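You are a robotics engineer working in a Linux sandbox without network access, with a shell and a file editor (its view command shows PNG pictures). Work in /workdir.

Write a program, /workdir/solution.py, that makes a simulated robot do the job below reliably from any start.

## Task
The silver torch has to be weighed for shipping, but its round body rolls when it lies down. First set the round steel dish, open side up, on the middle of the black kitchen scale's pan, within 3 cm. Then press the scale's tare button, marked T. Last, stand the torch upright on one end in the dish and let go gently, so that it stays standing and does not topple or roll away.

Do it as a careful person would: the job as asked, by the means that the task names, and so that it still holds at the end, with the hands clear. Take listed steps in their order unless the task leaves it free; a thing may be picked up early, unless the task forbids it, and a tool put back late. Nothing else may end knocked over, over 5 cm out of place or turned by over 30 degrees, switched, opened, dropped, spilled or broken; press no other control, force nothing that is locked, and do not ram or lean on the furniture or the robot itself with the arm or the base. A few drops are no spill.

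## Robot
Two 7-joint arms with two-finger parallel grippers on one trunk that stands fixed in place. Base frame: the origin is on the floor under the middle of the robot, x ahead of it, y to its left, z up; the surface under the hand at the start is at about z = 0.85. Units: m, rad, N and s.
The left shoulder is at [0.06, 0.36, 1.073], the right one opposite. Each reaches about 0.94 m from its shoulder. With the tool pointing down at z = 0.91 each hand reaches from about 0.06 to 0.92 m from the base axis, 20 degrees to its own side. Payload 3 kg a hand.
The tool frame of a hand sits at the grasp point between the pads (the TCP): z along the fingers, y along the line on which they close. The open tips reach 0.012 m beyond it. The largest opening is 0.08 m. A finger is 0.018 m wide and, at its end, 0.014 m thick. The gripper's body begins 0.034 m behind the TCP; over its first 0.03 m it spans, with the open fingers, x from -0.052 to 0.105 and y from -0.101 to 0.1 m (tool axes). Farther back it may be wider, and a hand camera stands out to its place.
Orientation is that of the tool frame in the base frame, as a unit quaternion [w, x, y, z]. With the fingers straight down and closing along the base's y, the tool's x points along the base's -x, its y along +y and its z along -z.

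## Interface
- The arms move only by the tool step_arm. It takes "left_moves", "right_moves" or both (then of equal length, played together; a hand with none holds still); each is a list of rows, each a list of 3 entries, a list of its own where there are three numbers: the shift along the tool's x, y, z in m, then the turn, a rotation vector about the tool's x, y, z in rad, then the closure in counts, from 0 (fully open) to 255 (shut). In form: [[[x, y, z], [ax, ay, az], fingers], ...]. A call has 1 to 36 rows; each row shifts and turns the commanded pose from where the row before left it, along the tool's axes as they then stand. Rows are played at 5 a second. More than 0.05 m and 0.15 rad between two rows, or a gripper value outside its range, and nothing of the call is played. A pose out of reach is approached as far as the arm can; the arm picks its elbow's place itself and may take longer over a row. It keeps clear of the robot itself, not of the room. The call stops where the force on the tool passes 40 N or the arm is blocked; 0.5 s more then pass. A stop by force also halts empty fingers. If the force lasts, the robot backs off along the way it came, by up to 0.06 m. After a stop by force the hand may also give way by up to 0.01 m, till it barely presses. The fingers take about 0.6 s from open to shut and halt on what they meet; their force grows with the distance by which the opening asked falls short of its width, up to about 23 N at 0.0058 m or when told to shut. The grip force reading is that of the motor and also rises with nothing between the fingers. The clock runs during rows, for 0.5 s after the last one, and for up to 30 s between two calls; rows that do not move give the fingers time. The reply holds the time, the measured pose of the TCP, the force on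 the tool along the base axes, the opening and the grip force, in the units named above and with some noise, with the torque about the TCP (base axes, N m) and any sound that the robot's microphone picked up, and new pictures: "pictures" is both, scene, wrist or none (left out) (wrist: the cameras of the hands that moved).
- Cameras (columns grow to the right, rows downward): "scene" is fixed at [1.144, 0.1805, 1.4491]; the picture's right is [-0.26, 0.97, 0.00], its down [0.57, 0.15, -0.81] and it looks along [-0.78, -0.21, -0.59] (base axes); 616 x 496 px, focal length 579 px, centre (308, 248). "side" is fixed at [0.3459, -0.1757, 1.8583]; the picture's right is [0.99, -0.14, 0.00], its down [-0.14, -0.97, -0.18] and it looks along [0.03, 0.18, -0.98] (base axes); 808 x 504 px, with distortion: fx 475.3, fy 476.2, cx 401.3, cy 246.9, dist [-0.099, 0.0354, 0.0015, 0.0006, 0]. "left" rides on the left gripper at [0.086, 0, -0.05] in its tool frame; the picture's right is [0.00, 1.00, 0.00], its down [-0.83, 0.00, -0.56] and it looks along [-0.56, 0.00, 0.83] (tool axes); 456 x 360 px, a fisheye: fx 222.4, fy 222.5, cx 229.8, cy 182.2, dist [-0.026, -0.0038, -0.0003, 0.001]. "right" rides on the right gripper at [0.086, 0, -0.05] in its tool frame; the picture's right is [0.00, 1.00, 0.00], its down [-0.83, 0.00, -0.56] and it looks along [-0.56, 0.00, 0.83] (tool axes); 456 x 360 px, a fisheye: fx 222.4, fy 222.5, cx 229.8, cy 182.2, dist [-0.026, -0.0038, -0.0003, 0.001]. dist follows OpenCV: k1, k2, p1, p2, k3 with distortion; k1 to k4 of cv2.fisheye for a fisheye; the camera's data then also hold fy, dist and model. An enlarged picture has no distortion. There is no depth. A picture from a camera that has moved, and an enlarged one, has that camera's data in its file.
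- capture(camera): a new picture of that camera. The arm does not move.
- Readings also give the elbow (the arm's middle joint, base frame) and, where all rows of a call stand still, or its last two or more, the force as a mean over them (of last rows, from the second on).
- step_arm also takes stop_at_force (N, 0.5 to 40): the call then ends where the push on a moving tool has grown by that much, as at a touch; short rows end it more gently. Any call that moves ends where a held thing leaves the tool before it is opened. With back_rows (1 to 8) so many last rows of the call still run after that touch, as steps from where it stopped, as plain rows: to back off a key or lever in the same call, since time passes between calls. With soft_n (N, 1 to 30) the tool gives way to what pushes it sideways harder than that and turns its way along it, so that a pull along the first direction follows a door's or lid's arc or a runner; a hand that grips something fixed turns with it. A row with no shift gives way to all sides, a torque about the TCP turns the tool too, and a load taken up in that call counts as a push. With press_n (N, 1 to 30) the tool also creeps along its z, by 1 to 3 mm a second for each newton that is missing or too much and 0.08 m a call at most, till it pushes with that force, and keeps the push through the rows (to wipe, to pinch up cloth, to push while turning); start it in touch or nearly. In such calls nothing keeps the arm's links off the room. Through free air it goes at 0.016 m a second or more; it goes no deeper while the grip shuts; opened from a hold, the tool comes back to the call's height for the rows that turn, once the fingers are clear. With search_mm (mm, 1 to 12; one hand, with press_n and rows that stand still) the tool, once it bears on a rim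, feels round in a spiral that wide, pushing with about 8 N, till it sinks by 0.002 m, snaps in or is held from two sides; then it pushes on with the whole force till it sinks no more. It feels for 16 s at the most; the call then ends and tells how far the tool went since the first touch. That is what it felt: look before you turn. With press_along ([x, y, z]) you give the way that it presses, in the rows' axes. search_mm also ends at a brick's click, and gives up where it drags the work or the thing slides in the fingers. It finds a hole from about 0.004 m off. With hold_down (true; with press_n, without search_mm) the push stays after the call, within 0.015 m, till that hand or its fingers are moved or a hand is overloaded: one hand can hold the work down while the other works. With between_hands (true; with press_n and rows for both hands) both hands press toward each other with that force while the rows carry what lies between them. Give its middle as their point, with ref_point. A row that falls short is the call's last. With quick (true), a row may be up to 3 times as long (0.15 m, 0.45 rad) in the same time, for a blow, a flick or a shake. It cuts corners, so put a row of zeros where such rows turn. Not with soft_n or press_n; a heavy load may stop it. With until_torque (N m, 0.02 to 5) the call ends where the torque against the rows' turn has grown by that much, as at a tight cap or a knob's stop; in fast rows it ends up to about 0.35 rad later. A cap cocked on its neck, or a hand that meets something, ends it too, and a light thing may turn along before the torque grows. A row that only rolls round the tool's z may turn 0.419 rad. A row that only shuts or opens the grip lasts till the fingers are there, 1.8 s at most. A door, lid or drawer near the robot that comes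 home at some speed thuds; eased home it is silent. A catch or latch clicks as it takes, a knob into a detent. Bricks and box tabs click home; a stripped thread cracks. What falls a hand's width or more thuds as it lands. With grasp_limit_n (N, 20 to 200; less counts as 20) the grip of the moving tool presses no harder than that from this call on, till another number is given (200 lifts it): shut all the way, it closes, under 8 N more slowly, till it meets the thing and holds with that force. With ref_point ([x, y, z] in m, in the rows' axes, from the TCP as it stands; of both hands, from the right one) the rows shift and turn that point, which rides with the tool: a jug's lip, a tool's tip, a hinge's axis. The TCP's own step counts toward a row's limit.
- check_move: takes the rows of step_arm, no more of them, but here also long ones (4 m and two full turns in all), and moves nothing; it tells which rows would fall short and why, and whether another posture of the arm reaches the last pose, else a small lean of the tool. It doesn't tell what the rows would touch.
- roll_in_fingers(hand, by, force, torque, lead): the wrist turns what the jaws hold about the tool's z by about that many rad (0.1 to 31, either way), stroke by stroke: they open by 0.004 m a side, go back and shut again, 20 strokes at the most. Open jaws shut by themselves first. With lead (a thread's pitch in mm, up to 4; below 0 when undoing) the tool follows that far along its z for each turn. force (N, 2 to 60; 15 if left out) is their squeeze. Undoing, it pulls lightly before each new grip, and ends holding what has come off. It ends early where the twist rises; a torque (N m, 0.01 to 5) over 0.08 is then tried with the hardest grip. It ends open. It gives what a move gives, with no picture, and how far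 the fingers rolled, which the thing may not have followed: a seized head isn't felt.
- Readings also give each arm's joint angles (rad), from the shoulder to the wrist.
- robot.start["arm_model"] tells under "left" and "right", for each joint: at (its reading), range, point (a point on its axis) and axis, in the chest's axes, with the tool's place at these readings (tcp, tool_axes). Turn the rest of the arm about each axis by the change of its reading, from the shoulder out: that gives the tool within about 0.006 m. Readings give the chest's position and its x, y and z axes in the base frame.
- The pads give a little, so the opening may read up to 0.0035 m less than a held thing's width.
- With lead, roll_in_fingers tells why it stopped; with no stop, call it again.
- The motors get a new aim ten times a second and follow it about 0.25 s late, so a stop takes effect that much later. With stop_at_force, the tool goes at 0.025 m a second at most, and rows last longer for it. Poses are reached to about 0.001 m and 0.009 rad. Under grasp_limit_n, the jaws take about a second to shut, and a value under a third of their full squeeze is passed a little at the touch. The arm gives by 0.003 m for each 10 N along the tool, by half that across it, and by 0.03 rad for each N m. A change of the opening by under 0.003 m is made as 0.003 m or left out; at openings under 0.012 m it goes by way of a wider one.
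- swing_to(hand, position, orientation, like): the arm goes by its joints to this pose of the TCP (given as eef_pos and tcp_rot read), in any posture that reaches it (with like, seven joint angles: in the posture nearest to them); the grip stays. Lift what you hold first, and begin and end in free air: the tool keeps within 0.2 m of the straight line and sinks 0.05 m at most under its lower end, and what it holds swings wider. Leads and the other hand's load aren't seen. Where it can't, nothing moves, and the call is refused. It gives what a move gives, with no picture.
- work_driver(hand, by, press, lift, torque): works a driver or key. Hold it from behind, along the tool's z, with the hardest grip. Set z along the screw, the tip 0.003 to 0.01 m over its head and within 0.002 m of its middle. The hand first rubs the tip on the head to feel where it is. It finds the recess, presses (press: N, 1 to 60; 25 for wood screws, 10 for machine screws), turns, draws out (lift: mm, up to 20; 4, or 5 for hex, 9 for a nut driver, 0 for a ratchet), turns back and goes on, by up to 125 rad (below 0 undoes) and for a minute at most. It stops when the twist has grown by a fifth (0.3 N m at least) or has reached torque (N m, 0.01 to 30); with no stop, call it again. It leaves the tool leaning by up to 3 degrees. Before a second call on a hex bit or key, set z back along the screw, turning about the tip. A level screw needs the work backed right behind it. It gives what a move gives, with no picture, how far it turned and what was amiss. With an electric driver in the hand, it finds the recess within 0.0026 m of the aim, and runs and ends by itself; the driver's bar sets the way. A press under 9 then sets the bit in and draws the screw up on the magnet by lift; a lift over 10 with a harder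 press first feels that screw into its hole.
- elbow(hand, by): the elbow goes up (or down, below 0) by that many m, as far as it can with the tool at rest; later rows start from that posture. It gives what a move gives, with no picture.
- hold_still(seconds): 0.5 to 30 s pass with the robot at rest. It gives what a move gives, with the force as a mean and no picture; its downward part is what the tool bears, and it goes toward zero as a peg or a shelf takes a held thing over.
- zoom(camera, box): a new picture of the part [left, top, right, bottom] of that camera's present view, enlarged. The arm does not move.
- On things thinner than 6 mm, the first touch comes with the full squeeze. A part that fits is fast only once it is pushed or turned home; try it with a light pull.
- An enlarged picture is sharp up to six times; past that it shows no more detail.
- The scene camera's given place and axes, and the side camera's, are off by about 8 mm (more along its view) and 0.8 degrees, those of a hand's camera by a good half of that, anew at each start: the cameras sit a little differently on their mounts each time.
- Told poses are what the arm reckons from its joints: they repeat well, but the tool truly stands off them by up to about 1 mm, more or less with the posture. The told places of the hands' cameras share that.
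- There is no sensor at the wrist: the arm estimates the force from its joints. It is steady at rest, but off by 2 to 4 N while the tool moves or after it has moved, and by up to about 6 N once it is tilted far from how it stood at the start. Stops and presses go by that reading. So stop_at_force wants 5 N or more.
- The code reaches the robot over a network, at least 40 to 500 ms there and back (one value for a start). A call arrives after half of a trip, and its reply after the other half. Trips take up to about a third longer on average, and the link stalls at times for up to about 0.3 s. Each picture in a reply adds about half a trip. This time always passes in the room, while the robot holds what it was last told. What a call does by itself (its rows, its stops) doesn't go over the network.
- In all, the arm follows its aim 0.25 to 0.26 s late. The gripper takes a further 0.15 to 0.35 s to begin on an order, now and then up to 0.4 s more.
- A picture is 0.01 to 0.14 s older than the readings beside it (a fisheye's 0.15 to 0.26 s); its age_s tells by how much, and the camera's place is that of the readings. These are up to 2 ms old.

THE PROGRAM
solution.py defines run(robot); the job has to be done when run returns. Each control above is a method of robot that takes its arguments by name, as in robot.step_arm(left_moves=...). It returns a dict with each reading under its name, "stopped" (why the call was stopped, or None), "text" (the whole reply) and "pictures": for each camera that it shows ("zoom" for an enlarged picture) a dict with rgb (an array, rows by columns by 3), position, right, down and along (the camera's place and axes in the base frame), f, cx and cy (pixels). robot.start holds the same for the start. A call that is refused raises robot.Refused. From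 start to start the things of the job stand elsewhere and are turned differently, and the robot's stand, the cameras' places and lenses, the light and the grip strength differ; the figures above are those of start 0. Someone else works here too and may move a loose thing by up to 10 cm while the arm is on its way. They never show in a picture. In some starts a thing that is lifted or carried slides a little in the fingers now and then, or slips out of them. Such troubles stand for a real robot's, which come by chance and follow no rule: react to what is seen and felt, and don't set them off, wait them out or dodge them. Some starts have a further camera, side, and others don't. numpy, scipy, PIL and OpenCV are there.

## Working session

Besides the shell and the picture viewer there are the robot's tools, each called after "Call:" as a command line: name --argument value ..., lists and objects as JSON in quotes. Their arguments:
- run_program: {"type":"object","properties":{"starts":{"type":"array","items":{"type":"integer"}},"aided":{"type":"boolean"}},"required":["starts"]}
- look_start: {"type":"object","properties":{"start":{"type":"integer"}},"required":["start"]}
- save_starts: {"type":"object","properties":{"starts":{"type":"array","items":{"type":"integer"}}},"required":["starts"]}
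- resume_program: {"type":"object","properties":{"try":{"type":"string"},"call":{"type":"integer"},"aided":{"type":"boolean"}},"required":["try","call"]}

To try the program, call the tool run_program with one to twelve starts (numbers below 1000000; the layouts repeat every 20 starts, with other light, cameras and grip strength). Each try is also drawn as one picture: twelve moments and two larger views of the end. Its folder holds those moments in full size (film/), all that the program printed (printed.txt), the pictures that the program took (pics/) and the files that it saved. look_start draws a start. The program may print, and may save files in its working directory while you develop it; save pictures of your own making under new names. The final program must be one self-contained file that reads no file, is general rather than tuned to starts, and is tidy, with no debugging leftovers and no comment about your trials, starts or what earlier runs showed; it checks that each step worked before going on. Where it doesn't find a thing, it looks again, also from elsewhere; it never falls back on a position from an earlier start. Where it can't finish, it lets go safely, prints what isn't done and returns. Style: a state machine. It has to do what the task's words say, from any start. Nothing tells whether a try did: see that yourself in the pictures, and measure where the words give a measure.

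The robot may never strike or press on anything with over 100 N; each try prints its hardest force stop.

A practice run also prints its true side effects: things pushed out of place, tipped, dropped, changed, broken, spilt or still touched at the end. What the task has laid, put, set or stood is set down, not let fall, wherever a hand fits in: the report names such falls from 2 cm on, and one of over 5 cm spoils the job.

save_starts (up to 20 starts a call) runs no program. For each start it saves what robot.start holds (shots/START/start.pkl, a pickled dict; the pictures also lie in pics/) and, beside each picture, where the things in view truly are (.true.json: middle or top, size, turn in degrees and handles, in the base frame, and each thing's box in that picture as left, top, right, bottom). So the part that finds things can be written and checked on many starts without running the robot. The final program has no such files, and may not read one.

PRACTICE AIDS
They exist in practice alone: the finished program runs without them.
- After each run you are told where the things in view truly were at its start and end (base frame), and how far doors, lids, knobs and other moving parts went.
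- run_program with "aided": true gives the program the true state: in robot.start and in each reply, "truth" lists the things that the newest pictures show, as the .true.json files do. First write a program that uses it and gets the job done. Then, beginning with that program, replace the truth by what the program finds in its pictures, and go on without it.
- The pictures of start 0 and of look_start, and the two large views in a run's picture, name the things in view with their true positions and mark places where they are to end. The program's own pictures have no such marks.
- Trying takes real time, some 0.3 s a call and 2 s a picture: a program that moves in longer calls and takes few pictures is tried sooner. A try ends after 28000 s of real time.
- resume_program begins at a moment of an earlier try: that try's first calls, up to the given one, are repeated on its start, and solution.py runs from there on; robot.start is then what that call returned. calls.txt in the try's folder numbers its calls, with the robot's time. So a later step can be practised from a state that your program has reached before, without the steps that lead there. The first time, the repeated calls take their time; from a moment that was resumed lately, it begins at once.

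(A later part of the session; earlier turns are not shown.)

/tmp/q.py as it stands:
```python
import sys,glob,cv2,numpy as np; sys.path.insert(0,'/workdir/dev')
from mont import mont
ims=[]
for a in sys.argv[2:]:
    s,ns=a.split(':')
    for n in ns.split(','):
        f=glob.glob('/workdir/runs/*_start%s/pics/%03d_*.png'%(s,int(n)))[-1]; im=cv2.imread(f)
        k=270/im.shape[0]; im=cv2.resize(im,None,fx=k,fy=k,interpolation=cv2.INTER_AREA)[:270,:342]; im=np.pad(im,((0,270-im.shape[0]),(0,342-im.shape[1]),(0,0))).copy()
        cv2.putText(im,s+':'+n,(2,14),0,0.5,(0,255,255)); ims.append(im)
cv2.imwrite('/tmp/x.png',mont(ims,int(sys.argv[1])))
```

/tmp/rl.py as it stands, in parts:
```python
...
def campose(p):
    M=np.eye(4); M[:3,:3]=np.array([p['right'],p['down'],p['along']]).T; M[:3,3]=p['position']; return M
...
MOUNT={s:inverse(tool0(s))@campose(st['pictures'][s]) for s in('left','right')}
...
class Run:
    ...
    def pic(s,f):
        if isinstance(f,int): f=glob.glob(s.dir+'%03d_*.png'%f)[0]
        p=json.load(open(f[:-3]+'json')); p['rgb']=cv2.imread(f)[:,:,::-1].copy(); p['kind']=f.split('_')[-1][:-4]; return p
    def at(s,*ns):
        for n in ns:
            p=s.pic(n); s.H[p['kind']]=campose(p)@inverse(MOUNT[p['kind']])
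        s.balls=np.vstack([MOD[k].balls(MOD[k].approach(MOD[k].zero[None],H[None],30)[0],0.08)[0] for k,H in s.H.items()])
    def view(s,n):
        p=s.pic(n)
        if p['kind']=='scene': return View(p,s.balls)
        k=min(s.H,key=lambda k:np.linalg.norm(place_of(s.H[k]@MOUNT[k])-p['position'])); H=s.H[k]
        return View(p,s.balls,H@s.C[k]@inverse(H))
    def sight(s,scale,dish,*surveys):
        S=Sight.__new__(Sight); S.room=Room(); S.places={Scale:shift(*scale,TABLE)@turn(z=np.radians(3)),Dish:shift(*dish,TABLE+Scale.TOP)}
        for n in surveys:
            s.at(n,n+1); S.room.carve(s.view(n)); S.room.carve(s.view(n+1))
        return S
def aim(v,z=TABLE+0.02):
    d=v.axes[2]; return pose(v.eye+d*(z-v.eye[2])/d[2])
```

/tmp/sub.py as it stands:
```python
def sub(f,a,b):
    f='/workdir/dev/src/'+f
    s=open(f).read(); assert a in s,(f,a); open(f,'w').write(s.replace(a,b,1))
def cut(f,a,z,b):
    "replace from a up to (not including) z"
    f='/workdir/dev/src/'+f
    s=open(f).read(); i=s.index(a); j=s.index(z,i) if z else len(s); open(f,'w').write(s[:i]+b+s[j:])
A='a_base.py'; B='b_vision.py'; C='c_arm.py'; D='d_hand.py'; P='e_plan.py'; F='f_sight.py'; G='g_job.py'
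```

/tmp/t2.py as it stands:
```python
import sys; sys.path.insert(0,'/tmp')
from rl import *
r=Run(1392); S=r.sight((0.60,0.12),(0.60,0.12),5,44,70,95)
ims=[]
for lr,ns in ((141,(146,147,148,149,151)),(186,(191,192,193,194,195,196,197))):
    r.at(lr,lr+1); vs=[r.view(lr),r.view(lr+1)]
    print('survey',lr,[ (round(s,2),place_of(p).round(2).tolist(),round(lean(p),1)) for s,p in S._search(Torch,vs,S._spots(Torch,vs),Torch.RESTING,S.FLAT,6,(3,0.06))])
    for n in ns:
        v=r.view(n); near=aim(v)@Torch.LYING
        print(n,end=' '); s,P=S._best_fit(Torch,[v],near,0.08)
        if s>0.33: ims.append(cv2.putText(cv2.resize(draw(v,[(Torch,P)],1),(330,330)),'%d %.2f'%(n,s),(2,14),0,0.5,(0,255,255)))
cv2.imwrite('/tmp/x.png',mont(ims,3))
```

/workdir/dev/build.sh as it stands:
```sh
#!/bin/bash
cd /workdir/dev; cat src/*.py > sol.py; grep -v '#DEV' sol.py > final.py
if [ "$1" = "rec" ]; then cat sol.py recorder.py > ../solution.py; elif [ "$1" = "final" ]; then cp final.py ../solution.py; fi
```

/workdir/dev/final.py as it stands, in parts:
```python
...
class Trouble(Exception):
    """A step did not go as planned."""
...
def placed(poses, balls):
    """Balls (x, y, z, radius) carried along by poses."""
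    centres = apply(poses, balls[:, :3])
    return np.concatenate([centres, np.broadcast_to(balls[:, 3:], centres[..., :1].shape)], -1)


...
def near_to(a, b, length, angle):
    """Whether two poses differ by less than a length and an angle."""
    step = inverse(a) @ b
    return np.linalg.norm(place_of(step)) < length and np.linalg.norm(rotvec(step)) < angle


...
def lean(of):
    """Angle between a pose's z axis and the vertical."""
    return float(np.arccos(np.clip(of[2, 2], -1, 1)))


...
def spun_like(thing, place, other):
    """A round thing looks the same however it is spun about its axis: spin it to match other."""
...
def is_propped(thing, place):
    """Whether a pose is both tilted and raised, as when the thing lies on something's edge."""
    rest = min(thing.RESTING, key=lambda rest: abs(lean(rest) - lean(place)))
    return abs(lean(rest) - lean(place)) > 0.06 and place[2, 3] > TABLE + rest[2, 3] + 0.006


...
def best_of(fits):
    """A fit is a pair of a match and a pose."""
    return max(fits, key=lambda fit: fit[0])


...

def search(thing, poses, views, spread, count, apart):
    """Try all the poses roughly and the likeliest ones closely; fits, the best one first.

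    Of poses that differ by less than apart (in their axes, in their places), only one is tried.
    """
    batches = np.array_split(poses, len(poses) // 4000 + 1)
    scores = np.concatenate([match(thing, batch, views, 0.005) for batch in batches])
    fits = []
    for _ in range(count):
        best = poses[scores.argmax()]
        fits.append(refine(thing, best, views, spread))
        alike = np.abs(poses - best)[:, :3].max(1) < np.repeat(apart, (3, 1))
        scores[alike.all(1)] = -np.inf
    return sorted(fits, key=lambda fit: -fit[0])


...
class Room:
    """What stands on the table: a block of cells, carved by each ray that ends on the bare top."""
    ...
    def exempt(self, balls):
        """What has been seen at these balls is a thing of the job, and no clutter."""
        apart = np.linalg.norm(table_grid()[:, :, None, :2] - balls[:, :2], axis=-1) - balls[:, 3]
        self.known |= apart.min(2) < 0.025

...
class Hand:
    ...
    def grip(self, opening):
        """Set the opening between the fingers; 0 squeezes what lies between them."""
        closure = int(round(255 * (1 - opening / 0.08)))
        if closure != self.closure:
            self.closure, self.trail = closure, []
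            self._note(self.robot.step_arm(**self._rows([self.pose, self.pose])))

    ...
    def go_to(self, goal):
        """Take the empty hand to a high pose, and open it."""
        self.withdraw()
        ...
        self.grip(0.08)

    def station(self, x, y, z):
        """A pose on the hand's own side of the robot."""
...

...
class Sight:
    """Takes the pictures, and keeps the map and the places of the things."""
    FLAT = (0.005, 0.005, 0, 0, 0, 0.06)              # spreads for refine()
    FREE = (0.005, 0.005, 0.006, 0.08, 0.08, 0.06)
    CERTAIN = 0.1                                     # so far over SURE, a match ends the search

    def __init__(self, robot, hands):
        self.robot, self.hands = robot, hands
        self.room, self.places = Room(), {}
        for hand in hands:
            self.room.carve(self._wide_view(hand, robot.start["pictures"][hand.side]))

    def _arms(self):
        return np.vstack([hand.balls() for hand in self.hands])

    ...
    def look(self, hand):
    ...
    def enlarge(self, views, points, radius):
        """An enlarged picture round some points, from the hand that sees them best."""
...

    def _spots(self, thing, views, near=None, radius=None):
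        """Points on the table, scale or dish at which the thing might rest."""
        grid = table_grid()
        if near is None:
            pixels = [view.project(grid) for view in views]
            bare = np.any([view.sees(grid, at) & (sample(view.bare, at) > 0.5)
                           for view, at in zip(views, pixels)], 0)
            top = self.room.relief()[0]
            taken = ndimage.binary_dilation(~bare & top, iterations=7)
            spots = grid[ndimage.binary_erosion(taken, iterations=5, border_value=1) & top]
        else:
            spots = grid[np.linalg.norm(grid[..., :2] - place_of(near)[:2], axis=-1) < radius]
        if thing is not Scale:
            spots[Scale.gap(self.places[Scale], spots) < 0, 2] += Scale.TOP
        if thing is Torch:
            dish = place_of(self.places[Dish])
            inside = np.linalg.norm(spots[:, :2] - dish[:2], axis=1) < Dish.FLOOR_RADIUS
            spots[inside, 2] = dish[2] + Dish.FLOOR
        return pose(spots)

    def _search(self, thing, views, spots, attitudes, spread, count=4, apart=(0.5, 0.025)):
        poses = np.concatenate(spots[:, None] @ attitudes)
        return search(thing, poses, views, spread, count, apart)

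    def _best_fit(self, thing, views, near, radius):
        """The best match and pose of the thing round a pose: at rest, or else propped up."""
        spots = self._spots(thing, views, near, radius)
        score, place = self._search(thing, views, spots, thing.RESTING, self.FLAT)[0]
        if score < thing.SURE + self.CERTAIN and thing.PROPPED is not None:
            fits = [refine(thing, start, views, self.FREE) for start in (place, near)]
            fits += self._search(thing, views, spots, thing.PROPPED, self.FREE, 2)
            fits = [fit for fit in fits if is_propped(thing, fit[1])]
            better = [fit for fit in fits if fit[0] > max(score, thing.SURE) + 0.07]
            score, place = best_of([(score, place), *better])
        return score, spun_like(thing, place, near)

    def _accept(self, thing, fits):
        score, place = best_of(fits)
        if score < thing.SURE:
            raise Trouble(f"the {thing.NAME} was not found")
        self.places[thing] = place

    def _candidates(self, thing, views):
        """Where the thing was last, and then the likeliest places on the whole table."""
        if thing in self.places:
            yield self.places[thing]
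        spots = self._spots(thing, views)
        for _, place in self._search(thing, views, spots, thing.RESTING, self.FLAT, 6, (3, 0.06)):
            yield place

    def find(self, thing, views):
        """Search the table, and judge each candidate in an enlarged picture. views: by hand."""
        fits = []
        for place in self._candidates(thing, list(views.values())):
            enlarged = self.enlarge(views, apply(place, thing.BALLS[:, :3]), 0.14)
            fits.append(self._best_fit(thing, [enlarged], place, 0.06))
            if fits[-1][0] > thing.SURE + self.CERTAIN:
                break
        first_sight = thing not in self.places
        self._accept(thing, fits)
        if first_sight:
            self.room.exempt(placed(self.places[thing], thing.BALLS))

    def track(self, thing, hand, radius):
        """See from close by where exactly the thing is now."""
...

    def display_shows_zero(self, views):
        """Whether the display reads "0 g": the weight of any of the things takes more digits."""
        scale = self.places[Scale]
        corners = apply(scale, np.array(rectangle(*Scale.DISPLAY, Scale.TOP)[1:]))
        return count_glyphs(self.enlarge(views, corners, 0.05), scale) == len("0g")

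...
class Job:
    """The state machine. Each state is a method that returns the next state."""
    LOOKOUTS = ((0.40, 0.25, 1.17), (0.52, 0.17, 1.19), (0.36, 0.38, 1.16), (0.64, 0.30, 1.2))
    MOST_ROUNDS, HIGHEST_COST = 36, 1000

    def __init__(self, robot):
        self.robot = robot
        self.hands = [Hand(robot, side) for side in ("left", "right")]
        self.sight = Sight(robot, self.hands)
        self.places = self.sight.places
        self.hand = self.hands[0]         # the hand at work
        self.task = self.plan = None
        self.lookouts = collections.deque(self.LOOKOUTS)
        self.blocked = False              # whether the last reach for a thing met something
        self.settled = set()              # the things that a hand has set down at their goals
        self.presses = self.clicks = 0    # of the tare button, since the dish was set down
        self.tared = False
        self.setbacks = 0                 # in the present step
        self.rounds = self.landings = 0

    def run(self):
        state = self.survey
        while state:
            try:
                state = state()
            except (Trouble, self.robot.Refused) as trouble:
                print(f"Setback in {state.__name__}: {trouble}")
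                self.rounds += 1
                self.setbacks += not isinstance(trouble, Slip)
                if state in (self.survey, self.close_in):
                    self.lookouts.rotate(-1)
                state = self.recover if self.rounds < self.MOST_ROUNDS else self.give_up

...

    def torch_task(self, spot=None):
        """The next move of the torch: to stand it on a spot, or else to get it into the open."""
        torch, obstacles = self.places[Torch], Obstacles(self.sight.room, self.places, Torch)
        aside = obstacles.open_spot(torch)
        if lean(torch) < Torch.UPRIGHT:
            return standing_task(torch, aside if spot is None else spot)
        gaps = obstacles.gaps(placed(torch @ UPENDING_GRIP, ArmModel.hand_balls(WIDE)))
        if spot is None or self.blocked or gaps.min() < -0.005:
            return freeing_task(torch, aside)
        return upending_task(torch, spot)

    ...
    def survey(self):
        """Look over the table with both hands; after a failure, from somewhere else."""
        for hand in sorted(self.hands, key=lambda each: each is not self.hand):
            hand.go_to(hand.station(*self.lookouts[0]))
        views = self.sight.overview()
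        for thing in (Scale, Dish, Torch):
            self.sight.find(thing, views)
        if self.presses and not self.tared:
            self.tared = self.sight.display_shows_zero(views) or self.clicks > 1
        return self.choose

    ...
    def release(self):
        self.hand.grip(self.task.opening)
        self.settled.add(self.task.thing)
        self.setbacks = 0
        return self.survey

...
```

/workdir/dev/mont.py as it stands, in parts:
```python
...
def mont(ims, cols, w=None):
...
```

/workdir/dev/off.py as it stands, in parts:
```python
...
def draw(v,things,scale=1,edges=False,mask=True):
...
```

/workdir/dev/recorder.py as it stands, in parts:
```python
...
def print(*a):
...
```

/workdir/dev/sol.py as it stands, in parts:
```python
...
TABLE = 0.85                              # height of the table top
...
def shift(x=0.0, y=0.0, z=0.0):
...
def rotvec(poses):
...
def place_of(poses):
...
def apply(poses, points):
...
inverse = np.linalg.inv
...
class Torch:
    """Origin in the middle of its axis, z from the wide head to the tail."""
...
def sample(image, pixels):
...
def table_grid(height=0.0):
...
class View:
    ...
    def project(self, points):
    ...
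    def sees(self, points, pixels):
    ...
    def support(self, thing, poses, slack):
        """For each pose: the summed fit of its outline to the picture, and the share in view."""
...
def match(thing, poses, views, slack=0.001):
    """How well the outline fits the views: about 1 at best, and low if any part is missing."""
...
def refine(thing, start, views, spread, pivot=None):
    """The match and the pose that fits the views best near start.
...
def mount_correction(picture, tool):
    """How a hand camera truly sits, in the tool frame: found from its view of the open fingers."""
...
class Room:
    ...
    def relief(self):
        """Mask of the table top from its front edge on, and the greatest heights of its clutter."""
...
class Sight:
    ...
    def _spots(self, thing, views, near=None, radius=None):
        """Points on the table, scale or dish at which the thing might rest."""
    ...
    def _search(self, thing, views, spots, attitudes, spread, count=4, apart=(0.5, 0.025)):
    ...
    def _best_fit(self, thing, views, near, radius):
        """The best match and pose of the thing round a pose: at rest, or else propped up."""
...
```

View /tmp/x.png

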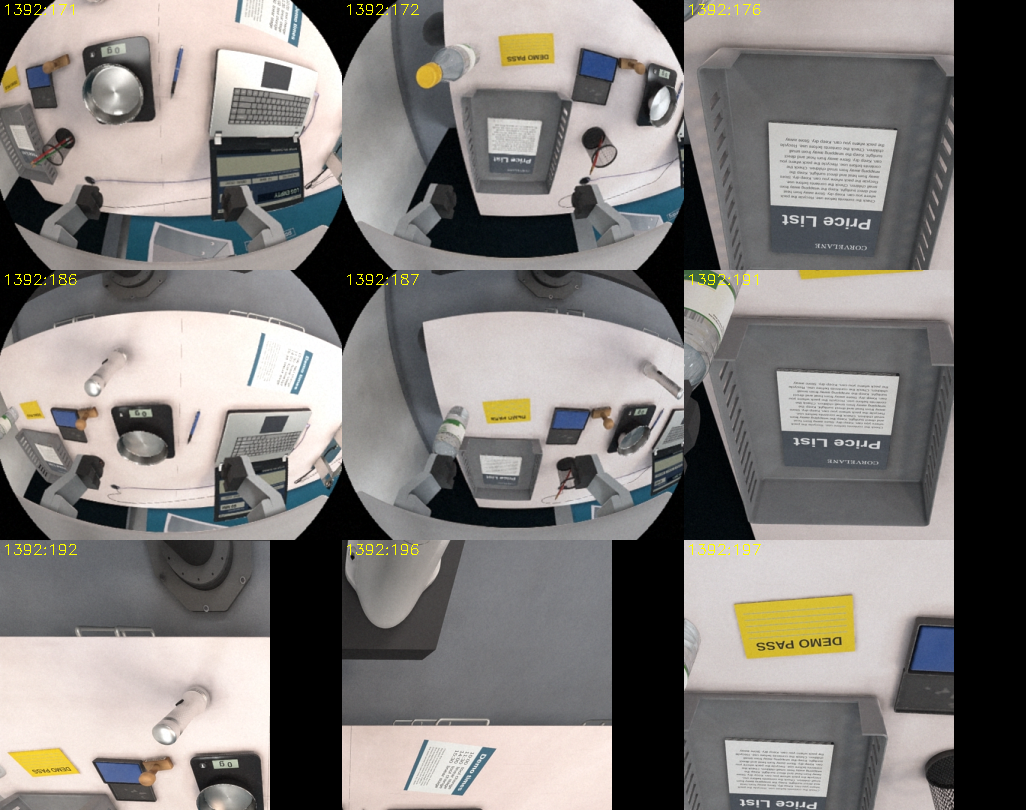

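```bash
cd /tmp; python - <<'E'
s=open('/tmp/rl.py').read()
s=s.replace("d=v.axes[2]; return","c=v.camera; h,w=v.rgb.shape[:2]; d=np.array([(w/2-c['cx'])/c['f'],(h/2-c['cy'])/c['f'],1])@v.axes; return")
open('/tmp/rl.py','w').write(s)
E
sed -i 's/near=aim(v)@Torch.LYING/near=at_height(aim(v),TABLE)@Torch.LYING/' t2.py; python t2.py
```

```text
survey 141 [(0.57, [0.42, 0.13, 0.93], 0.0), (0.24, [0.62, -0.25, 0.87], 1.6), (0.24, [0.64, -0.37, 0.87], 1.6), (0.21, [0.77, -0.32, 0.87], 1.6), (0.21, [0.6, 0.42, 0.93], 0.0), (0.16, [0.4, 0.6, 0.87], 1.6)]
146 fit torch 0.13 [ 0.306 -0.281  0.869] 1.61
147 fit torch 0.14 [0.676 0.616 0.869] 1.61
loose torch 0.2 [0.735 0.661 0.906] 1.44
loose torch 0.08 [0.667 0.638 0.878] 1.36
148 fit torch 0.24 [ 0.626 -0.293  0.869] 1.61
loose torch 0.26 [ 0.618 -0.293  0.876] 1.52
loose torch 0.25 [ 0.616 -0.293  0.878] 1.48
loose torch 0.15 [ 0.568 -0.253  0.925] 1.16
149 fit torch 0.23 [ 0.696 -0.378  0.869] 1.61
loose torch 0.11 [ 0.645 -0.36   0.882] 1.76
loose torch 0.5 [ 0.688 -0.323  0.931] 1.06
loose torch 0.28 [ 0.686 -0.388  0.924] 1.13
151 fit torch 0.33 [ 0.823 -0.316  0.869] 1.61
loose torch 0.5 [ 0.732 -0.328  0.924] 1.11
loose torch 0.4 [ 0.777 -0.318  0.891] 1.1
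survey 186 [(0.59, [0.42, 0.14, 0.93], 0.0), (0.29, [0.66, 0.43, 0.87], 1.6), (0.26, [0.46, 0.59, 0.87], 1.6), (0.26, [0.78, -0.31, 0.87], 1.6), (0.25, [0.62, -0.3, 0.87], 1.6), (0.23, [0.4, 0.49, 0.87], 1.6)]
191 fit torch 0.32 [ 0.775 -0.309  0.869] 1.61
loose torch 0.39 [ 0.77  -0.299  0.899] 1.13
192 fit torch 0.15 [0.449 0.093 0.869] 1.61
loose torch 0.32 [0.434 0.117 0.927] 1.11
loose torch 0.13 [0.422 0.101 0.902] 0.95
193 fit torch 0.21 [0.445 0.589 0.869] 1.61
194 fit torch 0.34 [ 0.776 -0.287  0.869] 1.61
loose torch 0.26 [ 0.803 -0.329  0.877] 2.18
loose torch 0.43 [ 0.788 -0.3    0.881] 1.18
loose torch 0.42 [ 0.725 -0.295  0.909] 1.11
195 fit torch 0.22 [0.788 0.644 0.869] 1.61
196 fit torch 0.1 [0.304 0.512 0.869] 1.61
loose torch 0.11 [0.298 0.533 0.9  ] 2.16
197 fit torch 0.18 [ 0.697 -0.248  0.869] 1.61
loose torch 0.2 [ 0.6   -0.296  0.899] 1.41
loose torch 0.17 [ 0.625 -0.243  0.937] 1.11
```

View /tmp/x.png

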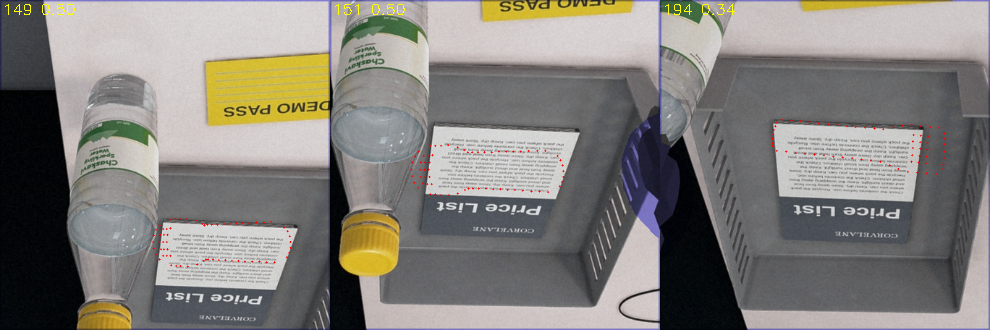

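```bash
cd /tmp; cat > t3.py <<'E'
import sys; sys.path.insert(0,'/tmp')
from rl import *
r=Run(1392); S=r.sight((0.60,0.12),(0.60,0.12),5,44,70,95)
ims=[]
r.at(186,187); vs=[r.view(186),r.view(187)]
s,P=S._search(Torch,vs,S._spots(Torch,vs),Torch.RESTING,S.FLAT,1,(3,0.06))[0]; print(s,place_of(P))
v=r.view(192)
s,Q=refine(Torch,P,[v],S.FLAT); print(s,place_of(Q),v.support(Torch,Q[None],0.001),sample(v.metal,v.project(apply(Q,Torch.METAL))))
S._best_fit(Torch,[v],P,0.06)
ims=[draw(v,[(Torch,Q)],1,edges=True),np.dstack([v.metal*255]*3).astype(np.uint8)]
ims=[cv2.resize(i,(500,500)) for i in ims]
r.at(141,142); vs=[r.view(141),r.view(142)]
ims+=[draw(w,[(Torch,P)],1) for w in vs]
cv2.imwrite('/tmp/x.png',mont(ims,2))
E
python t3.py
```

```text
0.5887453531427029 [0.418 0.137 0.932]
0.49746644025700315 [0.42  0.135 0.932] (array([[0.254, 0.826, 0.125, 0.675, 0.458, 0.723, 0.937]]), array([[1., 1., 1., 1., 1., 1., 1.]])) [1.    1.    1.    1.    1.    1.    1.    0.988 1.    1.    1.    1.    1.   ]
fit torch 0.5 [0.42  0.135 0.932] 0.0
loose torch 0.39 [0.434 0.119 0.93 ] 1.09
loose torch 0.25 [0.442 0.103 0.899] 1.9
```

View /tmp/x.png

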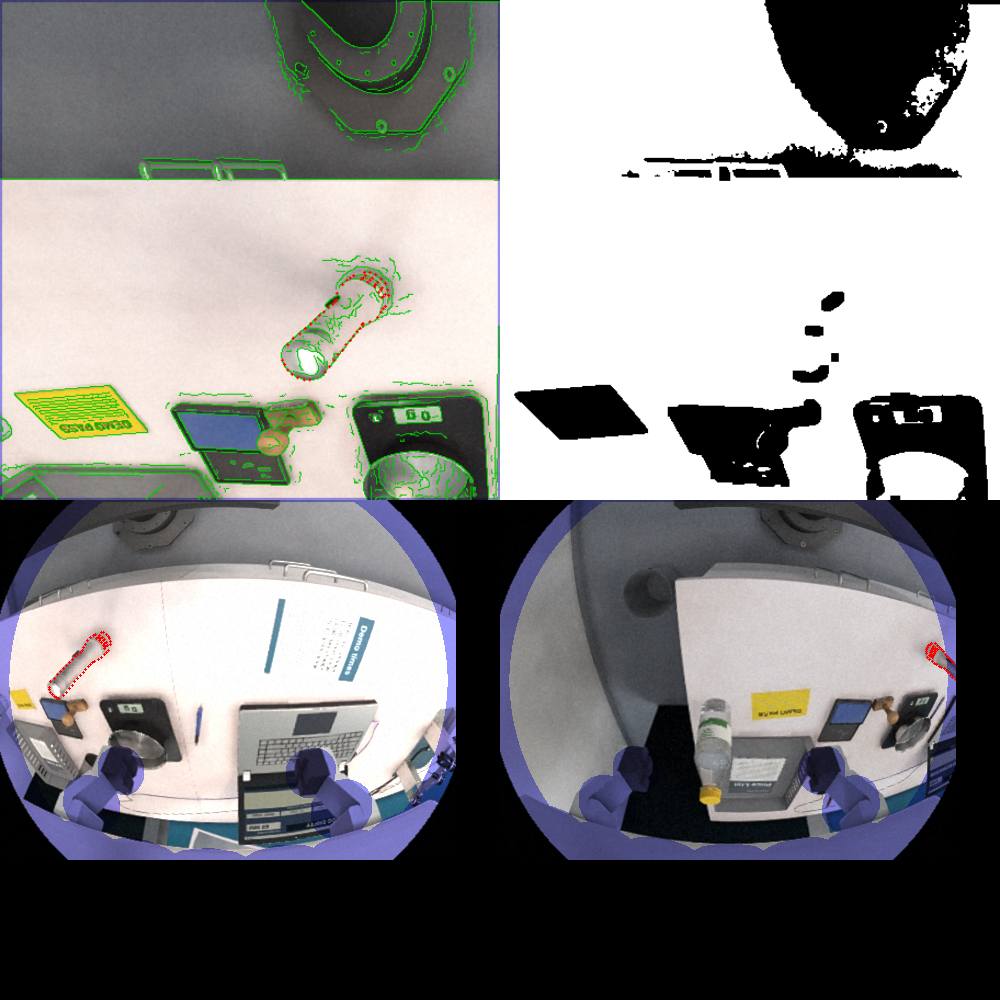

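```bash
cd /tmp; cat > t4.py <<'E'
import sys; sys.path.insert(0,'/tmp')
from rl import *
r=Run(1392); S=r.sight((0.62,0.12),(0.62,0.12),5,44,70,95)
P=shift(0.42,0.135,TABLE)@Torch.STANDING
for lr,z in ((141,None),(186,None),(186,192)):
    r.at(lr,lr+1); vs=[r.view(lr),r.view(lr+1)] if z is None else [r.view(z)]
    spots=S._spots(Torch,vs) if z is None else S._spots(Torch,vs,shift(0.44,0.11,0),0.08)
    d=np.linalg.norm(place_of(spots)[:,:2]-(0.42,0.135),axis=1); print(len(spots),'nearest spots',np.sort(d)[:8])
    for slack in (0.005,0.004,0.003):
        sc=np.array([match(Torch,spots@a,vs,slack) for a in Torch.RESTING])
        print(slack,'true standing',sc[-1][d<0.012].round(2),'other standing',sc[-1][d>0.04].max().round(2),'lying',np.sort(sc[:-1].ravel())[::-1][[0,5,20,100]].round(2))
E
python t4.py
```

```text
4802 nearest spots [0.005 0.005 0.011 0.011 0.011 0.011 0.015 0.015]
0.005 true standing [0.15 0.4  0.63 0.33 0.18 0.16] other standing 0.2 lying [0.25 0.23 0.21 0.18]
0.004 true standing [0.15 0.4  0.63 0.33 0.18 0.16] other standing 0.18 lying [0.23 0.22 0.19 0.17]
0.003 true standing [0.1  0.26 0.55 0.17 0.13 0.13] other standing 0.17 lying [0.22 0.19 0.17 0.14]
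4575 nearest spots [0.005 0.005 0.011 0.011 0.011 0.011 0.015 0.015]
0.005 true standing [0.2  0.25 0.44 0.59 0.15 0.14] other standing 0.18 lying [0.33 0.27 0.25 0.21]
0.004 true standing [0.18 0.19 0.37 0.52 0.11 0.12] other standing 0.18 lying [0.3  0.25 0.23 0.2 ]
0.003 true standing [0.12 0.12 0.23 0.41 0.08 0.09] other standing 0.15 lying [0.24 0.21 0.18 0.16]
195 nearest spots [0.005 0.005 0.011 0.011 0.011 0.011 0.015 0.015]
0.005 true standing [0.18 0.38 0.63 0.65 0.34 0.14] other standing 0.2 lying [0.42 0.34 0.25 0.15]
0.004 true standing [0.13 0.29 0.5  0.54 0.19 0.1 ] other standing 0.16 lying [0.28 0.26 0.19 0.13]
0.003 true standing [0.1  0.21 0.35 0.41 0.11 0.08] other standing 0.12 lying [0.22 0.2  0.17 0.11]
```

```bash
cd /tmp; python q.py 4 1392:141,142,143,144,145,146,147,148; ls /workdir/runs/021_start1392; sed -n 108,126p /workdir/runs/021_start1392/calls.txt
```

```text
calls.txt
film
film.png
pics
printed.txt
solution.py
108 173.7 s step_arm
109 181.5 s step_arm
110 183.7 s step_arm
111 185.1 s step_arm
112 186.4 s step_arm
113 188.6 s step_arm
114 192.3 s swing_to
115 193.5 s step_arm
116 194.7 s swing_to
117 194.8 s capture
118 195.2 s capture
119 195.6 s capture
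120 195.8 s zoom
121 196.2 s zoom
122 196.6 s zoom
123 204.6 s zoom
124 205.6 s zoom
125 206.7 s zoom
126 207.7 s zoom
```

View /tmp/x.png

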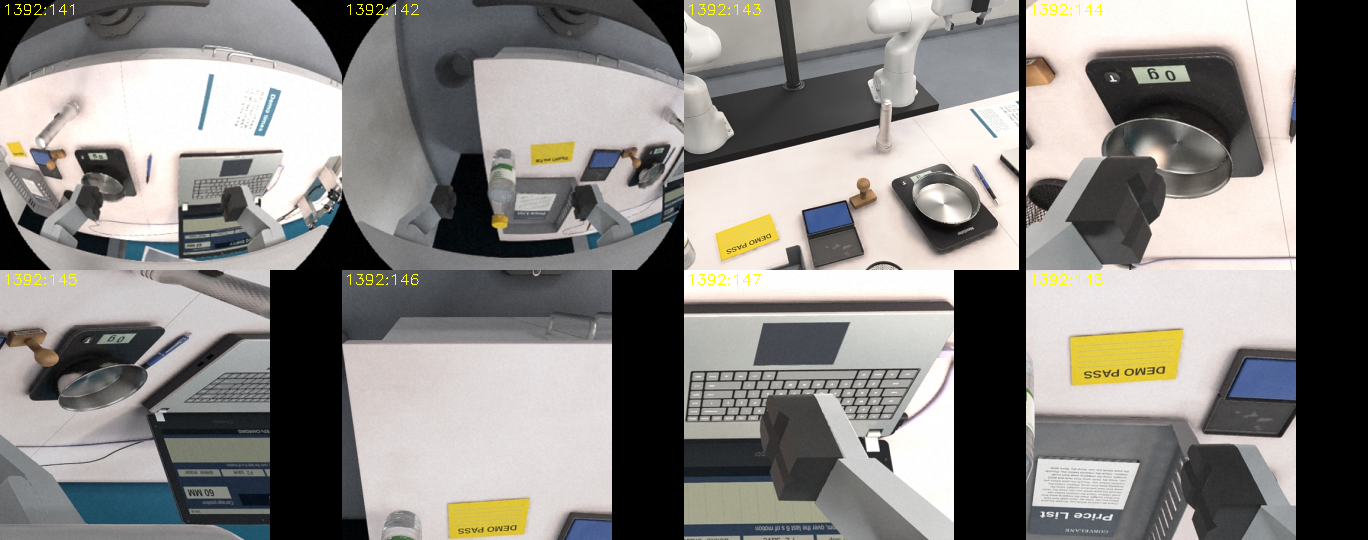

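```bash
cd /tmp; cat > t5.py <<'E'
import sys; sys.path.insert(0,'/tmp')
from rl import *
r=Run(1392); S=r.sight((0.62,0.12),(0.62,0.12),5,44,70,95,111,141)
r.at(141,142); views=[r.view(141),r.view(142)]
grid=table_grid(); pixels=[v.project(grid) for v in views]
bare=np.any([v.sees(grid,at)&(sample(v.bare,at)>0.5) for v,at in zip(views,pixels)],0)
d=np.linalg.norm(grid[...,:2]-(0.42,0.135),axis=-1)
print('non-bare cells within 5 cm',(~bare&(d<0.05)).sum(),'top',S.room.relief()[0].sum(), S.room.relief()[0][d<0.05].all())
for f in sorted(glob.glob(r.dir+'*_left.png')+glob.glob(r.dir+'*_right.png'))[:26]:
    p=r.pic(f); H=campose(p)@inverse(MOUNT[p['kind']]); s,c=mount_correction(p,H); print(f[-13:-4],round(s,2),(1000*place_of(c)).round(1),np.degrees(rotvec(c)).round(2))
t=time.time(); sp=S._spots(Torch,views); S._search(Torch,views,sp,Torch.RESTING,S.FLAT,6,(3,0.06)); print(len(sp),time.time()-t)
E
python t5.py
```

```text
non-bare cells within 5 cm 2 top 7746 True
/000_left 0.72 [ 1.4  8.1 -0.3] [-0.64  0.    0.  ]
000_right 0.78 [ 4.6  1.9 -3. ] [-0.13  0.   -0.  ]
/005_left 0.73 [ 1.4  8.1 -0.4] [-0.47  0.    0.  ]
006_right 0.8 [ 4.8  1.8 -3.2] [-0.05 -0.   -0.  ]
019_right 0.6 [ 5.7  2.  -3.9] [ 0.14  0.   -0.  ]
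023_right 0.28 [ 16.1 -14.4  -9.1] [ 0.23  0.   -0.  ]
028_right 0.19 [ 18.8 -16.   20.5] [-0.48 -0.   -0.  ]
031_right 0.22 [ 12.9 -22.8  21.4] [-0.22 -0.    0.  ]
033_right 0.24 [  4.7 -25.3  22.8] [-0.86  0.   -0.  ]
036_right 0.22 [  2.5 -26.   23.4] [-1.03  0.    0.  ]
/044_left 0.73 [ 1.4  8.1 -0.3] [-0.5 -0.   0. ]
045_right 0.79 [ 4.9  1.9 -3.2] [-0.13 -0.   -0.  ]
/055_left 0.68 [ 1.3  8.1 -0.1] [-0.67  0.   -0.  ]
/058_left 0.15 [ 11.1 -22.4 -22.2] [ 1.61  0.   -0.  ]
/070_left 0.75 [ 1.3  8.1 -0.3] [-0.53  0.   -0.  ]
071_right 0.78 [ 5.1  1.9 -3.4] [-0.11  0.    0.  ]
/083_left 0.73 [ 1.4  8.2 -0.2] [-0.58 -0.    0.  ]
/086_left 0.41 [18.3 10.3 -9.1] [ 0.32 -0.   -0.  ]
/095_left 0.75 [ 2.   8.1 -0.7] [-0.55  0.    0.  ]
096_right 0.71 [ 4.8  1.8 -3.2] [-0.16 -0.   -0.  ]
/111_left 0.72 [ 1.3  8.1 -0.2] [-0.59 -0.   -0.  ]
112_right 0.58 [ 4.9  1.8 -3.1] [-0.19 -0.   -0.  ]
124_right 0.67 [ 5.5  2.1 -3.7] [-0.06 -0.    0.  ]
127_right 0.39 [ 30.3   1.8 -15.6] [ 0.06  0.   -0.  ]
/141_left 0.7 [ 1.4  8.1 -0.2] [-0.59 -0.    0.  ]
142_right 0.62 [ 4.6  1.7 -2.8] [ 0. -0. -0.]
4802 7.828620433807373
```

```bash
cd /tmp; cp -r /workdir/dev/src /tmp/src_021; cat > e1.py <<'E'
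from sub import *
sub(F,'''    CERTAIN = 0.1                                     # so far over SURE, a match ends the search
''','''    CERTAIN = 0.1                                     # so far over SURE, a match ends the search
    UNLIKELY = 0.07                                   # taken off the match of a propped-up pose
''')
sub(F,'''        self.room, self.places = Room(), {}
''','''        self.room, self.places = Room(), {}
        self.anchors = {}                 # where things were last seen from close by, or let go
''')
cut(F,'    def _spots(','        if thing is not Scale:','''    def _spots(self, thing, near, radius):
        """Points on the table, scale or dish at which the thing might rest: round a pose or all."""
        grid = table_grid()
        if near is None:
            spots = grid[self.room.relief()[0]]
        else:
            spots = grid[np.linalg.norm(grid[..., :2] - place_of(near)[:2], axis=-1) < radius]
''')
cut(F,'    def _search(','    def display_shows_zero','''    def _best_fit(self, thing, views, near, radius):
        """The best match and pose of the thing round a pose: at rest, or else propped up."""
        spots = self._spots(thing, near, radius)[:, None]
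        score, place = search(thing, spots @ thing.RESTING, views, self.FLAT)[0]
        print("fit", thing.NAME, round(score, 2), np.round(place_of(place), 3), round(lean(place), 2)) #DEV
        if score < thing.SURE + self.CERTAIN and thing.PROPPED is not None:
            fits = [refine(thing, start, views, self.FREE) for start in (place, near)]
            fits += search(thing, spots @ thing.PROPPED, views, self.FREE, 2)
            fits = [(fit[0] - self.UNLIKELY, fit[1]) for fit in fits if is_propped(thing, fit[1])]
            for f in fits: print("loose", thing.NAME, round(f[0], 2), np.round(place_of(f[1]), 3), round(lean(f[1]), 2)) #DEV
            score, place = best_of([(score, place), *fits])
        return score, spun_like(thing, place, near)

    def _credited(self, fits, expected):
        """A fit counts for more if it is just where the thing is expected."""
        return [(score + self.CERTAIN * near_to(place, expected, 0.012, 0.1), place)
                for score, place in fits]

    def _accept(self, thing, fits):
        score, place = best_of(fits)
        if score < thing.SURE:
            raise Trouble(f"the {thing.NAME} was not found")
        self.places[thing] = place

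    def _candidates(self, thing, views):
        """Where the thing was last, then the likeliest places round there and on the whole table."""
        known = [places[thing] for places in (self.anchors, self.places) if thing in places]
        yield from known
        for near, count in [(place, 2) for place in known[:1]] + [(None, 6)]:
            poses = self._spots(thing, near, 0.15)[:, None] @ thing.RESTING
            yield from (fit[1] for fit in search(thing, poses, views, self.FLAT, count, (3, 0.06)))

    def find(self, thing, views):
        """Search the table, and judge each candidate in an enlarged picture. views: by hand."""
        fits = []
        for place in self._candidates(thing, list(views.values())):
            enlarged = self.enlarge(views, apply(place, thing.BALLS[:, :3]), 0.14)
            fit = self._best_fit(thing, [enlarged], place, 0.06)
            fits += self._credited([fit], place) if place is self.anchors.get(thing) else [fit]
            if fits[-1][0] > thing.SURE + self.CERTAIN:
                break
        first_sight = thing not in self.places
        self._accept(thing, fits)
        if first_sight:
            self.room.exempt(placed(self.places[thing], thing.BALLS))

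    def track(self, thing, hand, radius):
        """See from close by where exactly the thing is now."""
        before = self.places[thing]

        def fits_in(view):
            fits = (self._best_fit(thing, [view], before, radius),
                    refine(thing, before, [view], self.FLAT))
            print("track", [round(f[0], 2) for f in fits], [place_of(f[1]).round(3) for f in fits]) #DEV
            return self._credited(fits, before)

        view = self.look(hand)
        fits = fits_in(view)
        if best_of(fits)[0] < thing.SURE + self.CERTAIN:
            fits += fits_in(self.enlarge({hand: view}, place_of(before)[None], 0.09))
        self._accept(thing, fits)
        self.anchors[thing] = self.places[thing]

''')
sub(B,'''def search(thing, poses, views, spread, count, apart):''','''def search(thing, poses, views, spread, count=4, apart=(0.5, 0.025)):''')
sub(B,'''    batches = np.array_split(poses,''','''    poses = poses.reshape(-1, 4, 4)
    batches = np.array_split(poses,''')
sub(G,'''    LOOKOUTS = ((0.40, 0.25, 1.17), (0.52, 0.17, 1.19), (0.36, 0.38, 1.16), (0.64, 0.30, 1.2))
''','''    LOOKOUTS = ((0.40, 0.25, 1.17), (0.36, 0.18, 1.2), (0.36, 0.38, 1.16), (0.52, 0.17, 1.19),
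                (0.64, 0.30, 1.2))
''')
sub(G,'''        self.lookouts = collections.deque(self.LOOKOUTS)
''','')
sub(G,'''                if state in (self.survey, self.close_in):
                    self.lookouts.rotate(-1)
''','')
sub(G,'''        for hand in sorted(self.hands, key=lambda each: each is not self.hand):
            hand.go_to(hand.station(*self.lookouts[0]))
''','''        lookout = self.LOOKOUTS[self.setbacks % len(self.LOOKOUTS)]
        for hand in sorted(self.hands, key=lambda each: each is not self.hand):
            hand.go_to(hand.station(*lookout))
''')
sub(G,'''        self.hand.grip(self.task.opening)
        self.settled.add''','''        self.open_fingers()
        self.settled.add''')
sub(G,'''            hand.grip(self.task.opening)

    def finish''','''            self.open_fingers()

    def finish''')
sub(G,'''    def torch_task(self''','''    def open_fingers(self):
        """Let the thing go, and note where that was."""
        self.sight.anchors[self.task.thing] = self.hand.pose @ inverse(self.plan.grip)
        self.hand.grip(self.task.opening)

    def torch_task(self''')
E
python e1.py; cd /workdir; dev/build.sh; grep -n "collections" dev/final.py; cat dev/src/e_plan.py; cat /tmp/inj1.py
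```

```text
9:import collections
815:Task = collections.namedtuple("Task", "thing start goal opening held family")
816:Plan = collections.namedtuple("Plan", "cost hand joints grip way")


# ---------------------------------------------------------------------------- planning
# A task takes a thing from start to goal. Its opening is that of the fingers round the thing, and
# held is the outline by which the grip is checked. Its family is a function that turns rows of
# numbers between -1 and 1 into the grips (the tool's pose in the thing's frame) and the ways (the
# thing's poses) of as many routes.

Task = collections.namedtuple("Task", "thing start goal opening held family")
Plan = collections.namedtuple("Plan", "cost hand joints grip way")

STRETCHED = 0.47                          # the elbow's angle at the arm's longest reach
ACROSS = turn(y=-np.pi / 2) @ turn(x=np.pi)       # down on a lying torch, camera towards its tail
UPENDING_GRIP = shift(x=-0.001, z=0.015) @ ACROSS @ turn(y=-0.14)
WIDE, NARROW = 0.062, 0.042               # openings for the torch


def level_carry(start, goal, rise, numbers):
    """Ways that do not tilt a thing: up, round a detour and down from rise above the goal."""
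    lift, detour, yaw = numbers
    height = max(start[2, 3] + 0.03, goal[2, 3] + rise) + 0.08 * np.maximum(lift, 0)
    a, b = place_of(start), place_of(goal)
    halfway, turned = turn(z=np.multiply.outer([0.5, 1], yaw)) @ pose(turn=rotvec(goal))
    middle = pose((a + b) / 2 + detour[:, None] * np.cross(b - a, (0, 0, 0.5))) @ halfway
    way = [at_height(step, height) for step in (start, middle, pose(b) @ turned)]
    return way + [shift(z=rise) @ pose(b) @ turned]


def dish_task(start, pan):
    """The dish is pinched by its sloping wall, anywhere round it and either way round."""
    goal = spun_like(Dish, pan, start)

    def family(numbers):
        where, flipped = numbers[:2]
        grips = (turn(z=np.pi * where) @ shift(y=0.066, z=0.031) @ turn(x=-Dish.WALL_SLOPE) @ DOWN
                 @ turn(z=np.pi * (flipped > 0)))
        return grips, level_carry(start, goal, 0.025, numbers[2:5])
    return Task(Dish, start, goal, 0.04, HeldDish, family)


def button_task(scale):
    """The button is pressed straight down with shut fingers, and the hand turned any way."""
    def family(numbers):
        return shift(*Scale.BUTTON) @ turn(z=np.pi * numbers[0]) @ shift(z=0.012) @ DOWN, []
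    return Task(Scale, scale, None, 0.0, None, family)


def standing_task(start, spot):
    """A torch that stands on its head is taken from above by its tail."""
    goal = spun_like(Torch, spot @ Torch.STANDING, start)

    def family(numbers):
        grips = turn(z=np.pi * numbers[0]) @ shift(z=Torch.HALF - 0.018) @ DOWN
        return grips, level_carry(start, goal, 0.05, numbers[1:4])
    return Task(Torch, start, goal, WIDE, Torch, family)


def upending_task(start, spot):
    """A lying torch is taken across its barrel, turned low over the table, and upended there."""
    goal = spot @ Torch.STANDING

    def family(numbers):
        lift, bearing, radius, facing, way_round = numbers[:5]
        height = start[2, 3] + 0.04 + 0.08 * np.maximum(lift, 0)
        bearing = heading(-place_of(goal)) + 1.2 * bearing
        stage = pose(place_of(goal)) @ turn(z=bearing) @ shift(x=0.23 + 0.06 * radius)
        a, b = place_of(start), place_of(stage)
        tail, facing = heading(start[:3, 2]), 2.0 * facing
        swivel = (facing - tail) % (2 * np.pi) - 2 * np.pi * (way_round > 0)
        way = [at_height(start, height)]
        way += [at_height(pose(a + min(1.5 * share, 1) * (b - a)), height)
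                @ turn(z=tail + share * swivel) @ turn(y=np.pi / 2) for share in (1 / 3, 2 / 3, 1)]
        above = shift(z=0.05) @ pose(place_of(goal)) @ turn(z=facing)
        upright = np.maximum(height + 0.09, above[:, 2, 3])
        way += [at_height(pose(b) @ turn(z=facing), upright), above]
        return np.tile(UPENDING_GRIP, (len(lift), 1, 1)), way
    return Task(Torch, start, goal, WIDE, HeldTorch, family)


def freeing_task(start, spot):
    """A torch that lies hemmed in is taken wherever the hand fits, and laid down in the open."""
    goal = spot @ turn(z=heading(start[:3, 2])) @ Torch.LYING

    def family(numbers):
        along, flipped, pitch, roll = numbers[:4]
        along = (1 + along) * np.where(flipped > 0, 0.015, 0.035) - 0.01
        grips = (shift(z=along) @ turn(z=0.35 * roll) @ ACROSS @ turn(z=np.pi * (flipped > 0))
                 @ turn(y=0.2 + 0.3 * pitch) @ shift(z=-0.004))
        return grips, level_carry(start, goal, 0.02, numbers[4:7])
    return Task(Torch, start, goal, NARROW, None, family)


def excess(values, limit):
    """Cost of falling below a limit: 0 above it, 1 at zero, growing on below."""
    return (np.maximum(limit - values, 0) / limit) ** 2


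def tool_route(task, grips, way):
    """The tool's poses: down to the thing, along its way to the goal, and away again."""
    taken = task.start @ grips
    route = [at_height(taken @ HOVER, CRUISE), taken @ HOVER, taken]
    if way:
        left = at_height(way[-1], task.goal[2, 3]) @ grips
        route += [*(step @ grips for step in way), left, left @ HOVER]
        route.append(at_height(route[-1], CRUISE))
    return route


def rehearse(hand, task, grips, way, posture, obstacles):
    """Play routes on the arm's model; returns their costs and the postures that they begin in."""
    model, route = hand.model, tool_route(task, grips, way)
    seeds = np.tile(model.zero, (len(grips), 1))
    seeds[:, [0, 2, 6]] += np.column_stack([posture[0], -posture[0], 3 * posture[1]])
    first = joints = model.approach(np.clip(seeds, model.low, model.high), route[0], 16)[0]

    def crowding(balls, sharpness=2):
        gaps = obstacles.gaps(balls)
        return (excess(gaps, 0.025) + sharpness * np.minimum(excess(gaps, 0.005), 9)).sum(1)

    cost = 0.3 * np.abs(first - hand.joints).sum(1)
    for step in np.linspace(hand.joints, first, 5)[1:]:
        cost += crowding(model.balls(step, 0.08))
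    for leg, (a, b) in enumerate(itertools.pairwise(route)):
        carrying = 2 <= leg < len(route) - 3
        for tool in between(a, b, 5):
            before, (joints, error) = joints, model.approach(joints, tool, 3)
            change = np.abs(joints - before)
            margins = np.minimum(joints - model.low, model.high - joints)
            cost += (1000 * np.maximum(error - 0.003, 0) + 0.2 * change.sum(1)
                     + (change.max(1) / 0.6) ** 4 + 3 * excess(margins, 0.2).sum(1)
                     + 2 * excess(joints[:, 3] - STRETCHED, 0.5)
                     + crowding(model.balls(joints, 0.02 if carrying else task.opening)))
            if carrying:
                held = tool @ inverse(grips)
                cost += (crowding(placed(held, task.thing.BALLS), 0) + 3 * (held[:, 2, 3] - TABLE)
                         + excess(obstacles.margins(place_of(held)), 0.12) @ (1, 0.5))
    return cost, first


def best_plan(hand, task, obstacles, setbacks):
    """The cheapest route of a task: found by trying many, and then varying the best ones.

    With each setback the choice is swayed further by chance, so that a bad route is not repeated.
    """
    random = np.random.default_rng(setbacks)
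    numbers = random.uniform(-1, 1, (9, 800))
    sway = min(setbacks, 4) * hand.model.sign * random.normal(size=len(numbers))
    for spread in (0.25, 0.15, 0.07, 0):
        grips, way = task.family(numbers[2:])
        cost, joints = rehearse(hand, task, grips, way, numbers[:2], obstacles)
        cost += sway @ numbers
        order = np.argsort(cost)
        varied = np.tile(numbers[:, order[:12]], 12)
        varied[:, 12:] += spread * random.normal(size=varied[:, 12:].shape)
        numbers = np.clip(varied, -1, 1)
    best = order[0]
    return Plan(cost[best], hand, joints[best], grips[best], [step[best] for step in way])

# ---- development only: the dish is set down off the middle first, with the torch stood in it
_pan = Job.pan
_fake = {'on': True}
def pan(self):
    if self.torch_done(): _fake['on'] = False
    return _pan(self) @ shift(x=0.012 * _fake['on'], y=0.03 * _fake['on'])
Job.pan = pan
```

```bash
cd /workdir; dev/build.sh rec; awk 'length>100 {print FILENAME": "FNR}' dev/final.py; python -c "import ast;ast.parse(open('solution.py').read())"; python -m pyflakes dev/final.py 2>&1 | head; cat dev/stats.py
```

```text
dev/final.py: 1062
python3.13: No module named pyflakes
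import sys,re,glob,numpy as np,collections
S=collections.defaultdict(list)
for f in sorted(sum([glob.glob('/workdir/runs/%s*/detail.txt'%p) for p in sys.argv[1:]],[])):
    st=None; name=f.split('/')[-2][9:]; n=0
    for l in open(f):
        w=l.split()
        if len(w)<3: continue
        tag=name+w[0]
        if w[1]=='--': st=w[2]; n=0
        elif w[1] in('fit','loose'): n+=w[1]=='fit'; S[w[1],st+(str(n) if st=='close_in' else ''),w[2]].append((float(w[3]),tag))
        elif w[1]=='held': S['held',st].append((float(w[2]),tag))
        elif w[1]=='touch': S['touch dz',].append((float(w[2])*1000,tag)); S['touch lean',].append((float(w[3]),tag))
        elif w[1]=='press': S['press',w[3]].append((float(w[2]),tag))
        elif w[1]=='glyphs': S['glyphs',w[2]].append((0,tag))
        elif w[1]=='plan': S['plan',].append((min(float(x) for x in re.findall(r'float64\((.*?)\)',l)),tag))
for k in sorted(S):
    v=sorted(S[k]); print(*k,'n=%d'%len(v),'low',' '.join('%g@%s'%x for x in v[:3]),'med %g'%v[len(v)//2][0],'max %g@%s'%v[-1])
```

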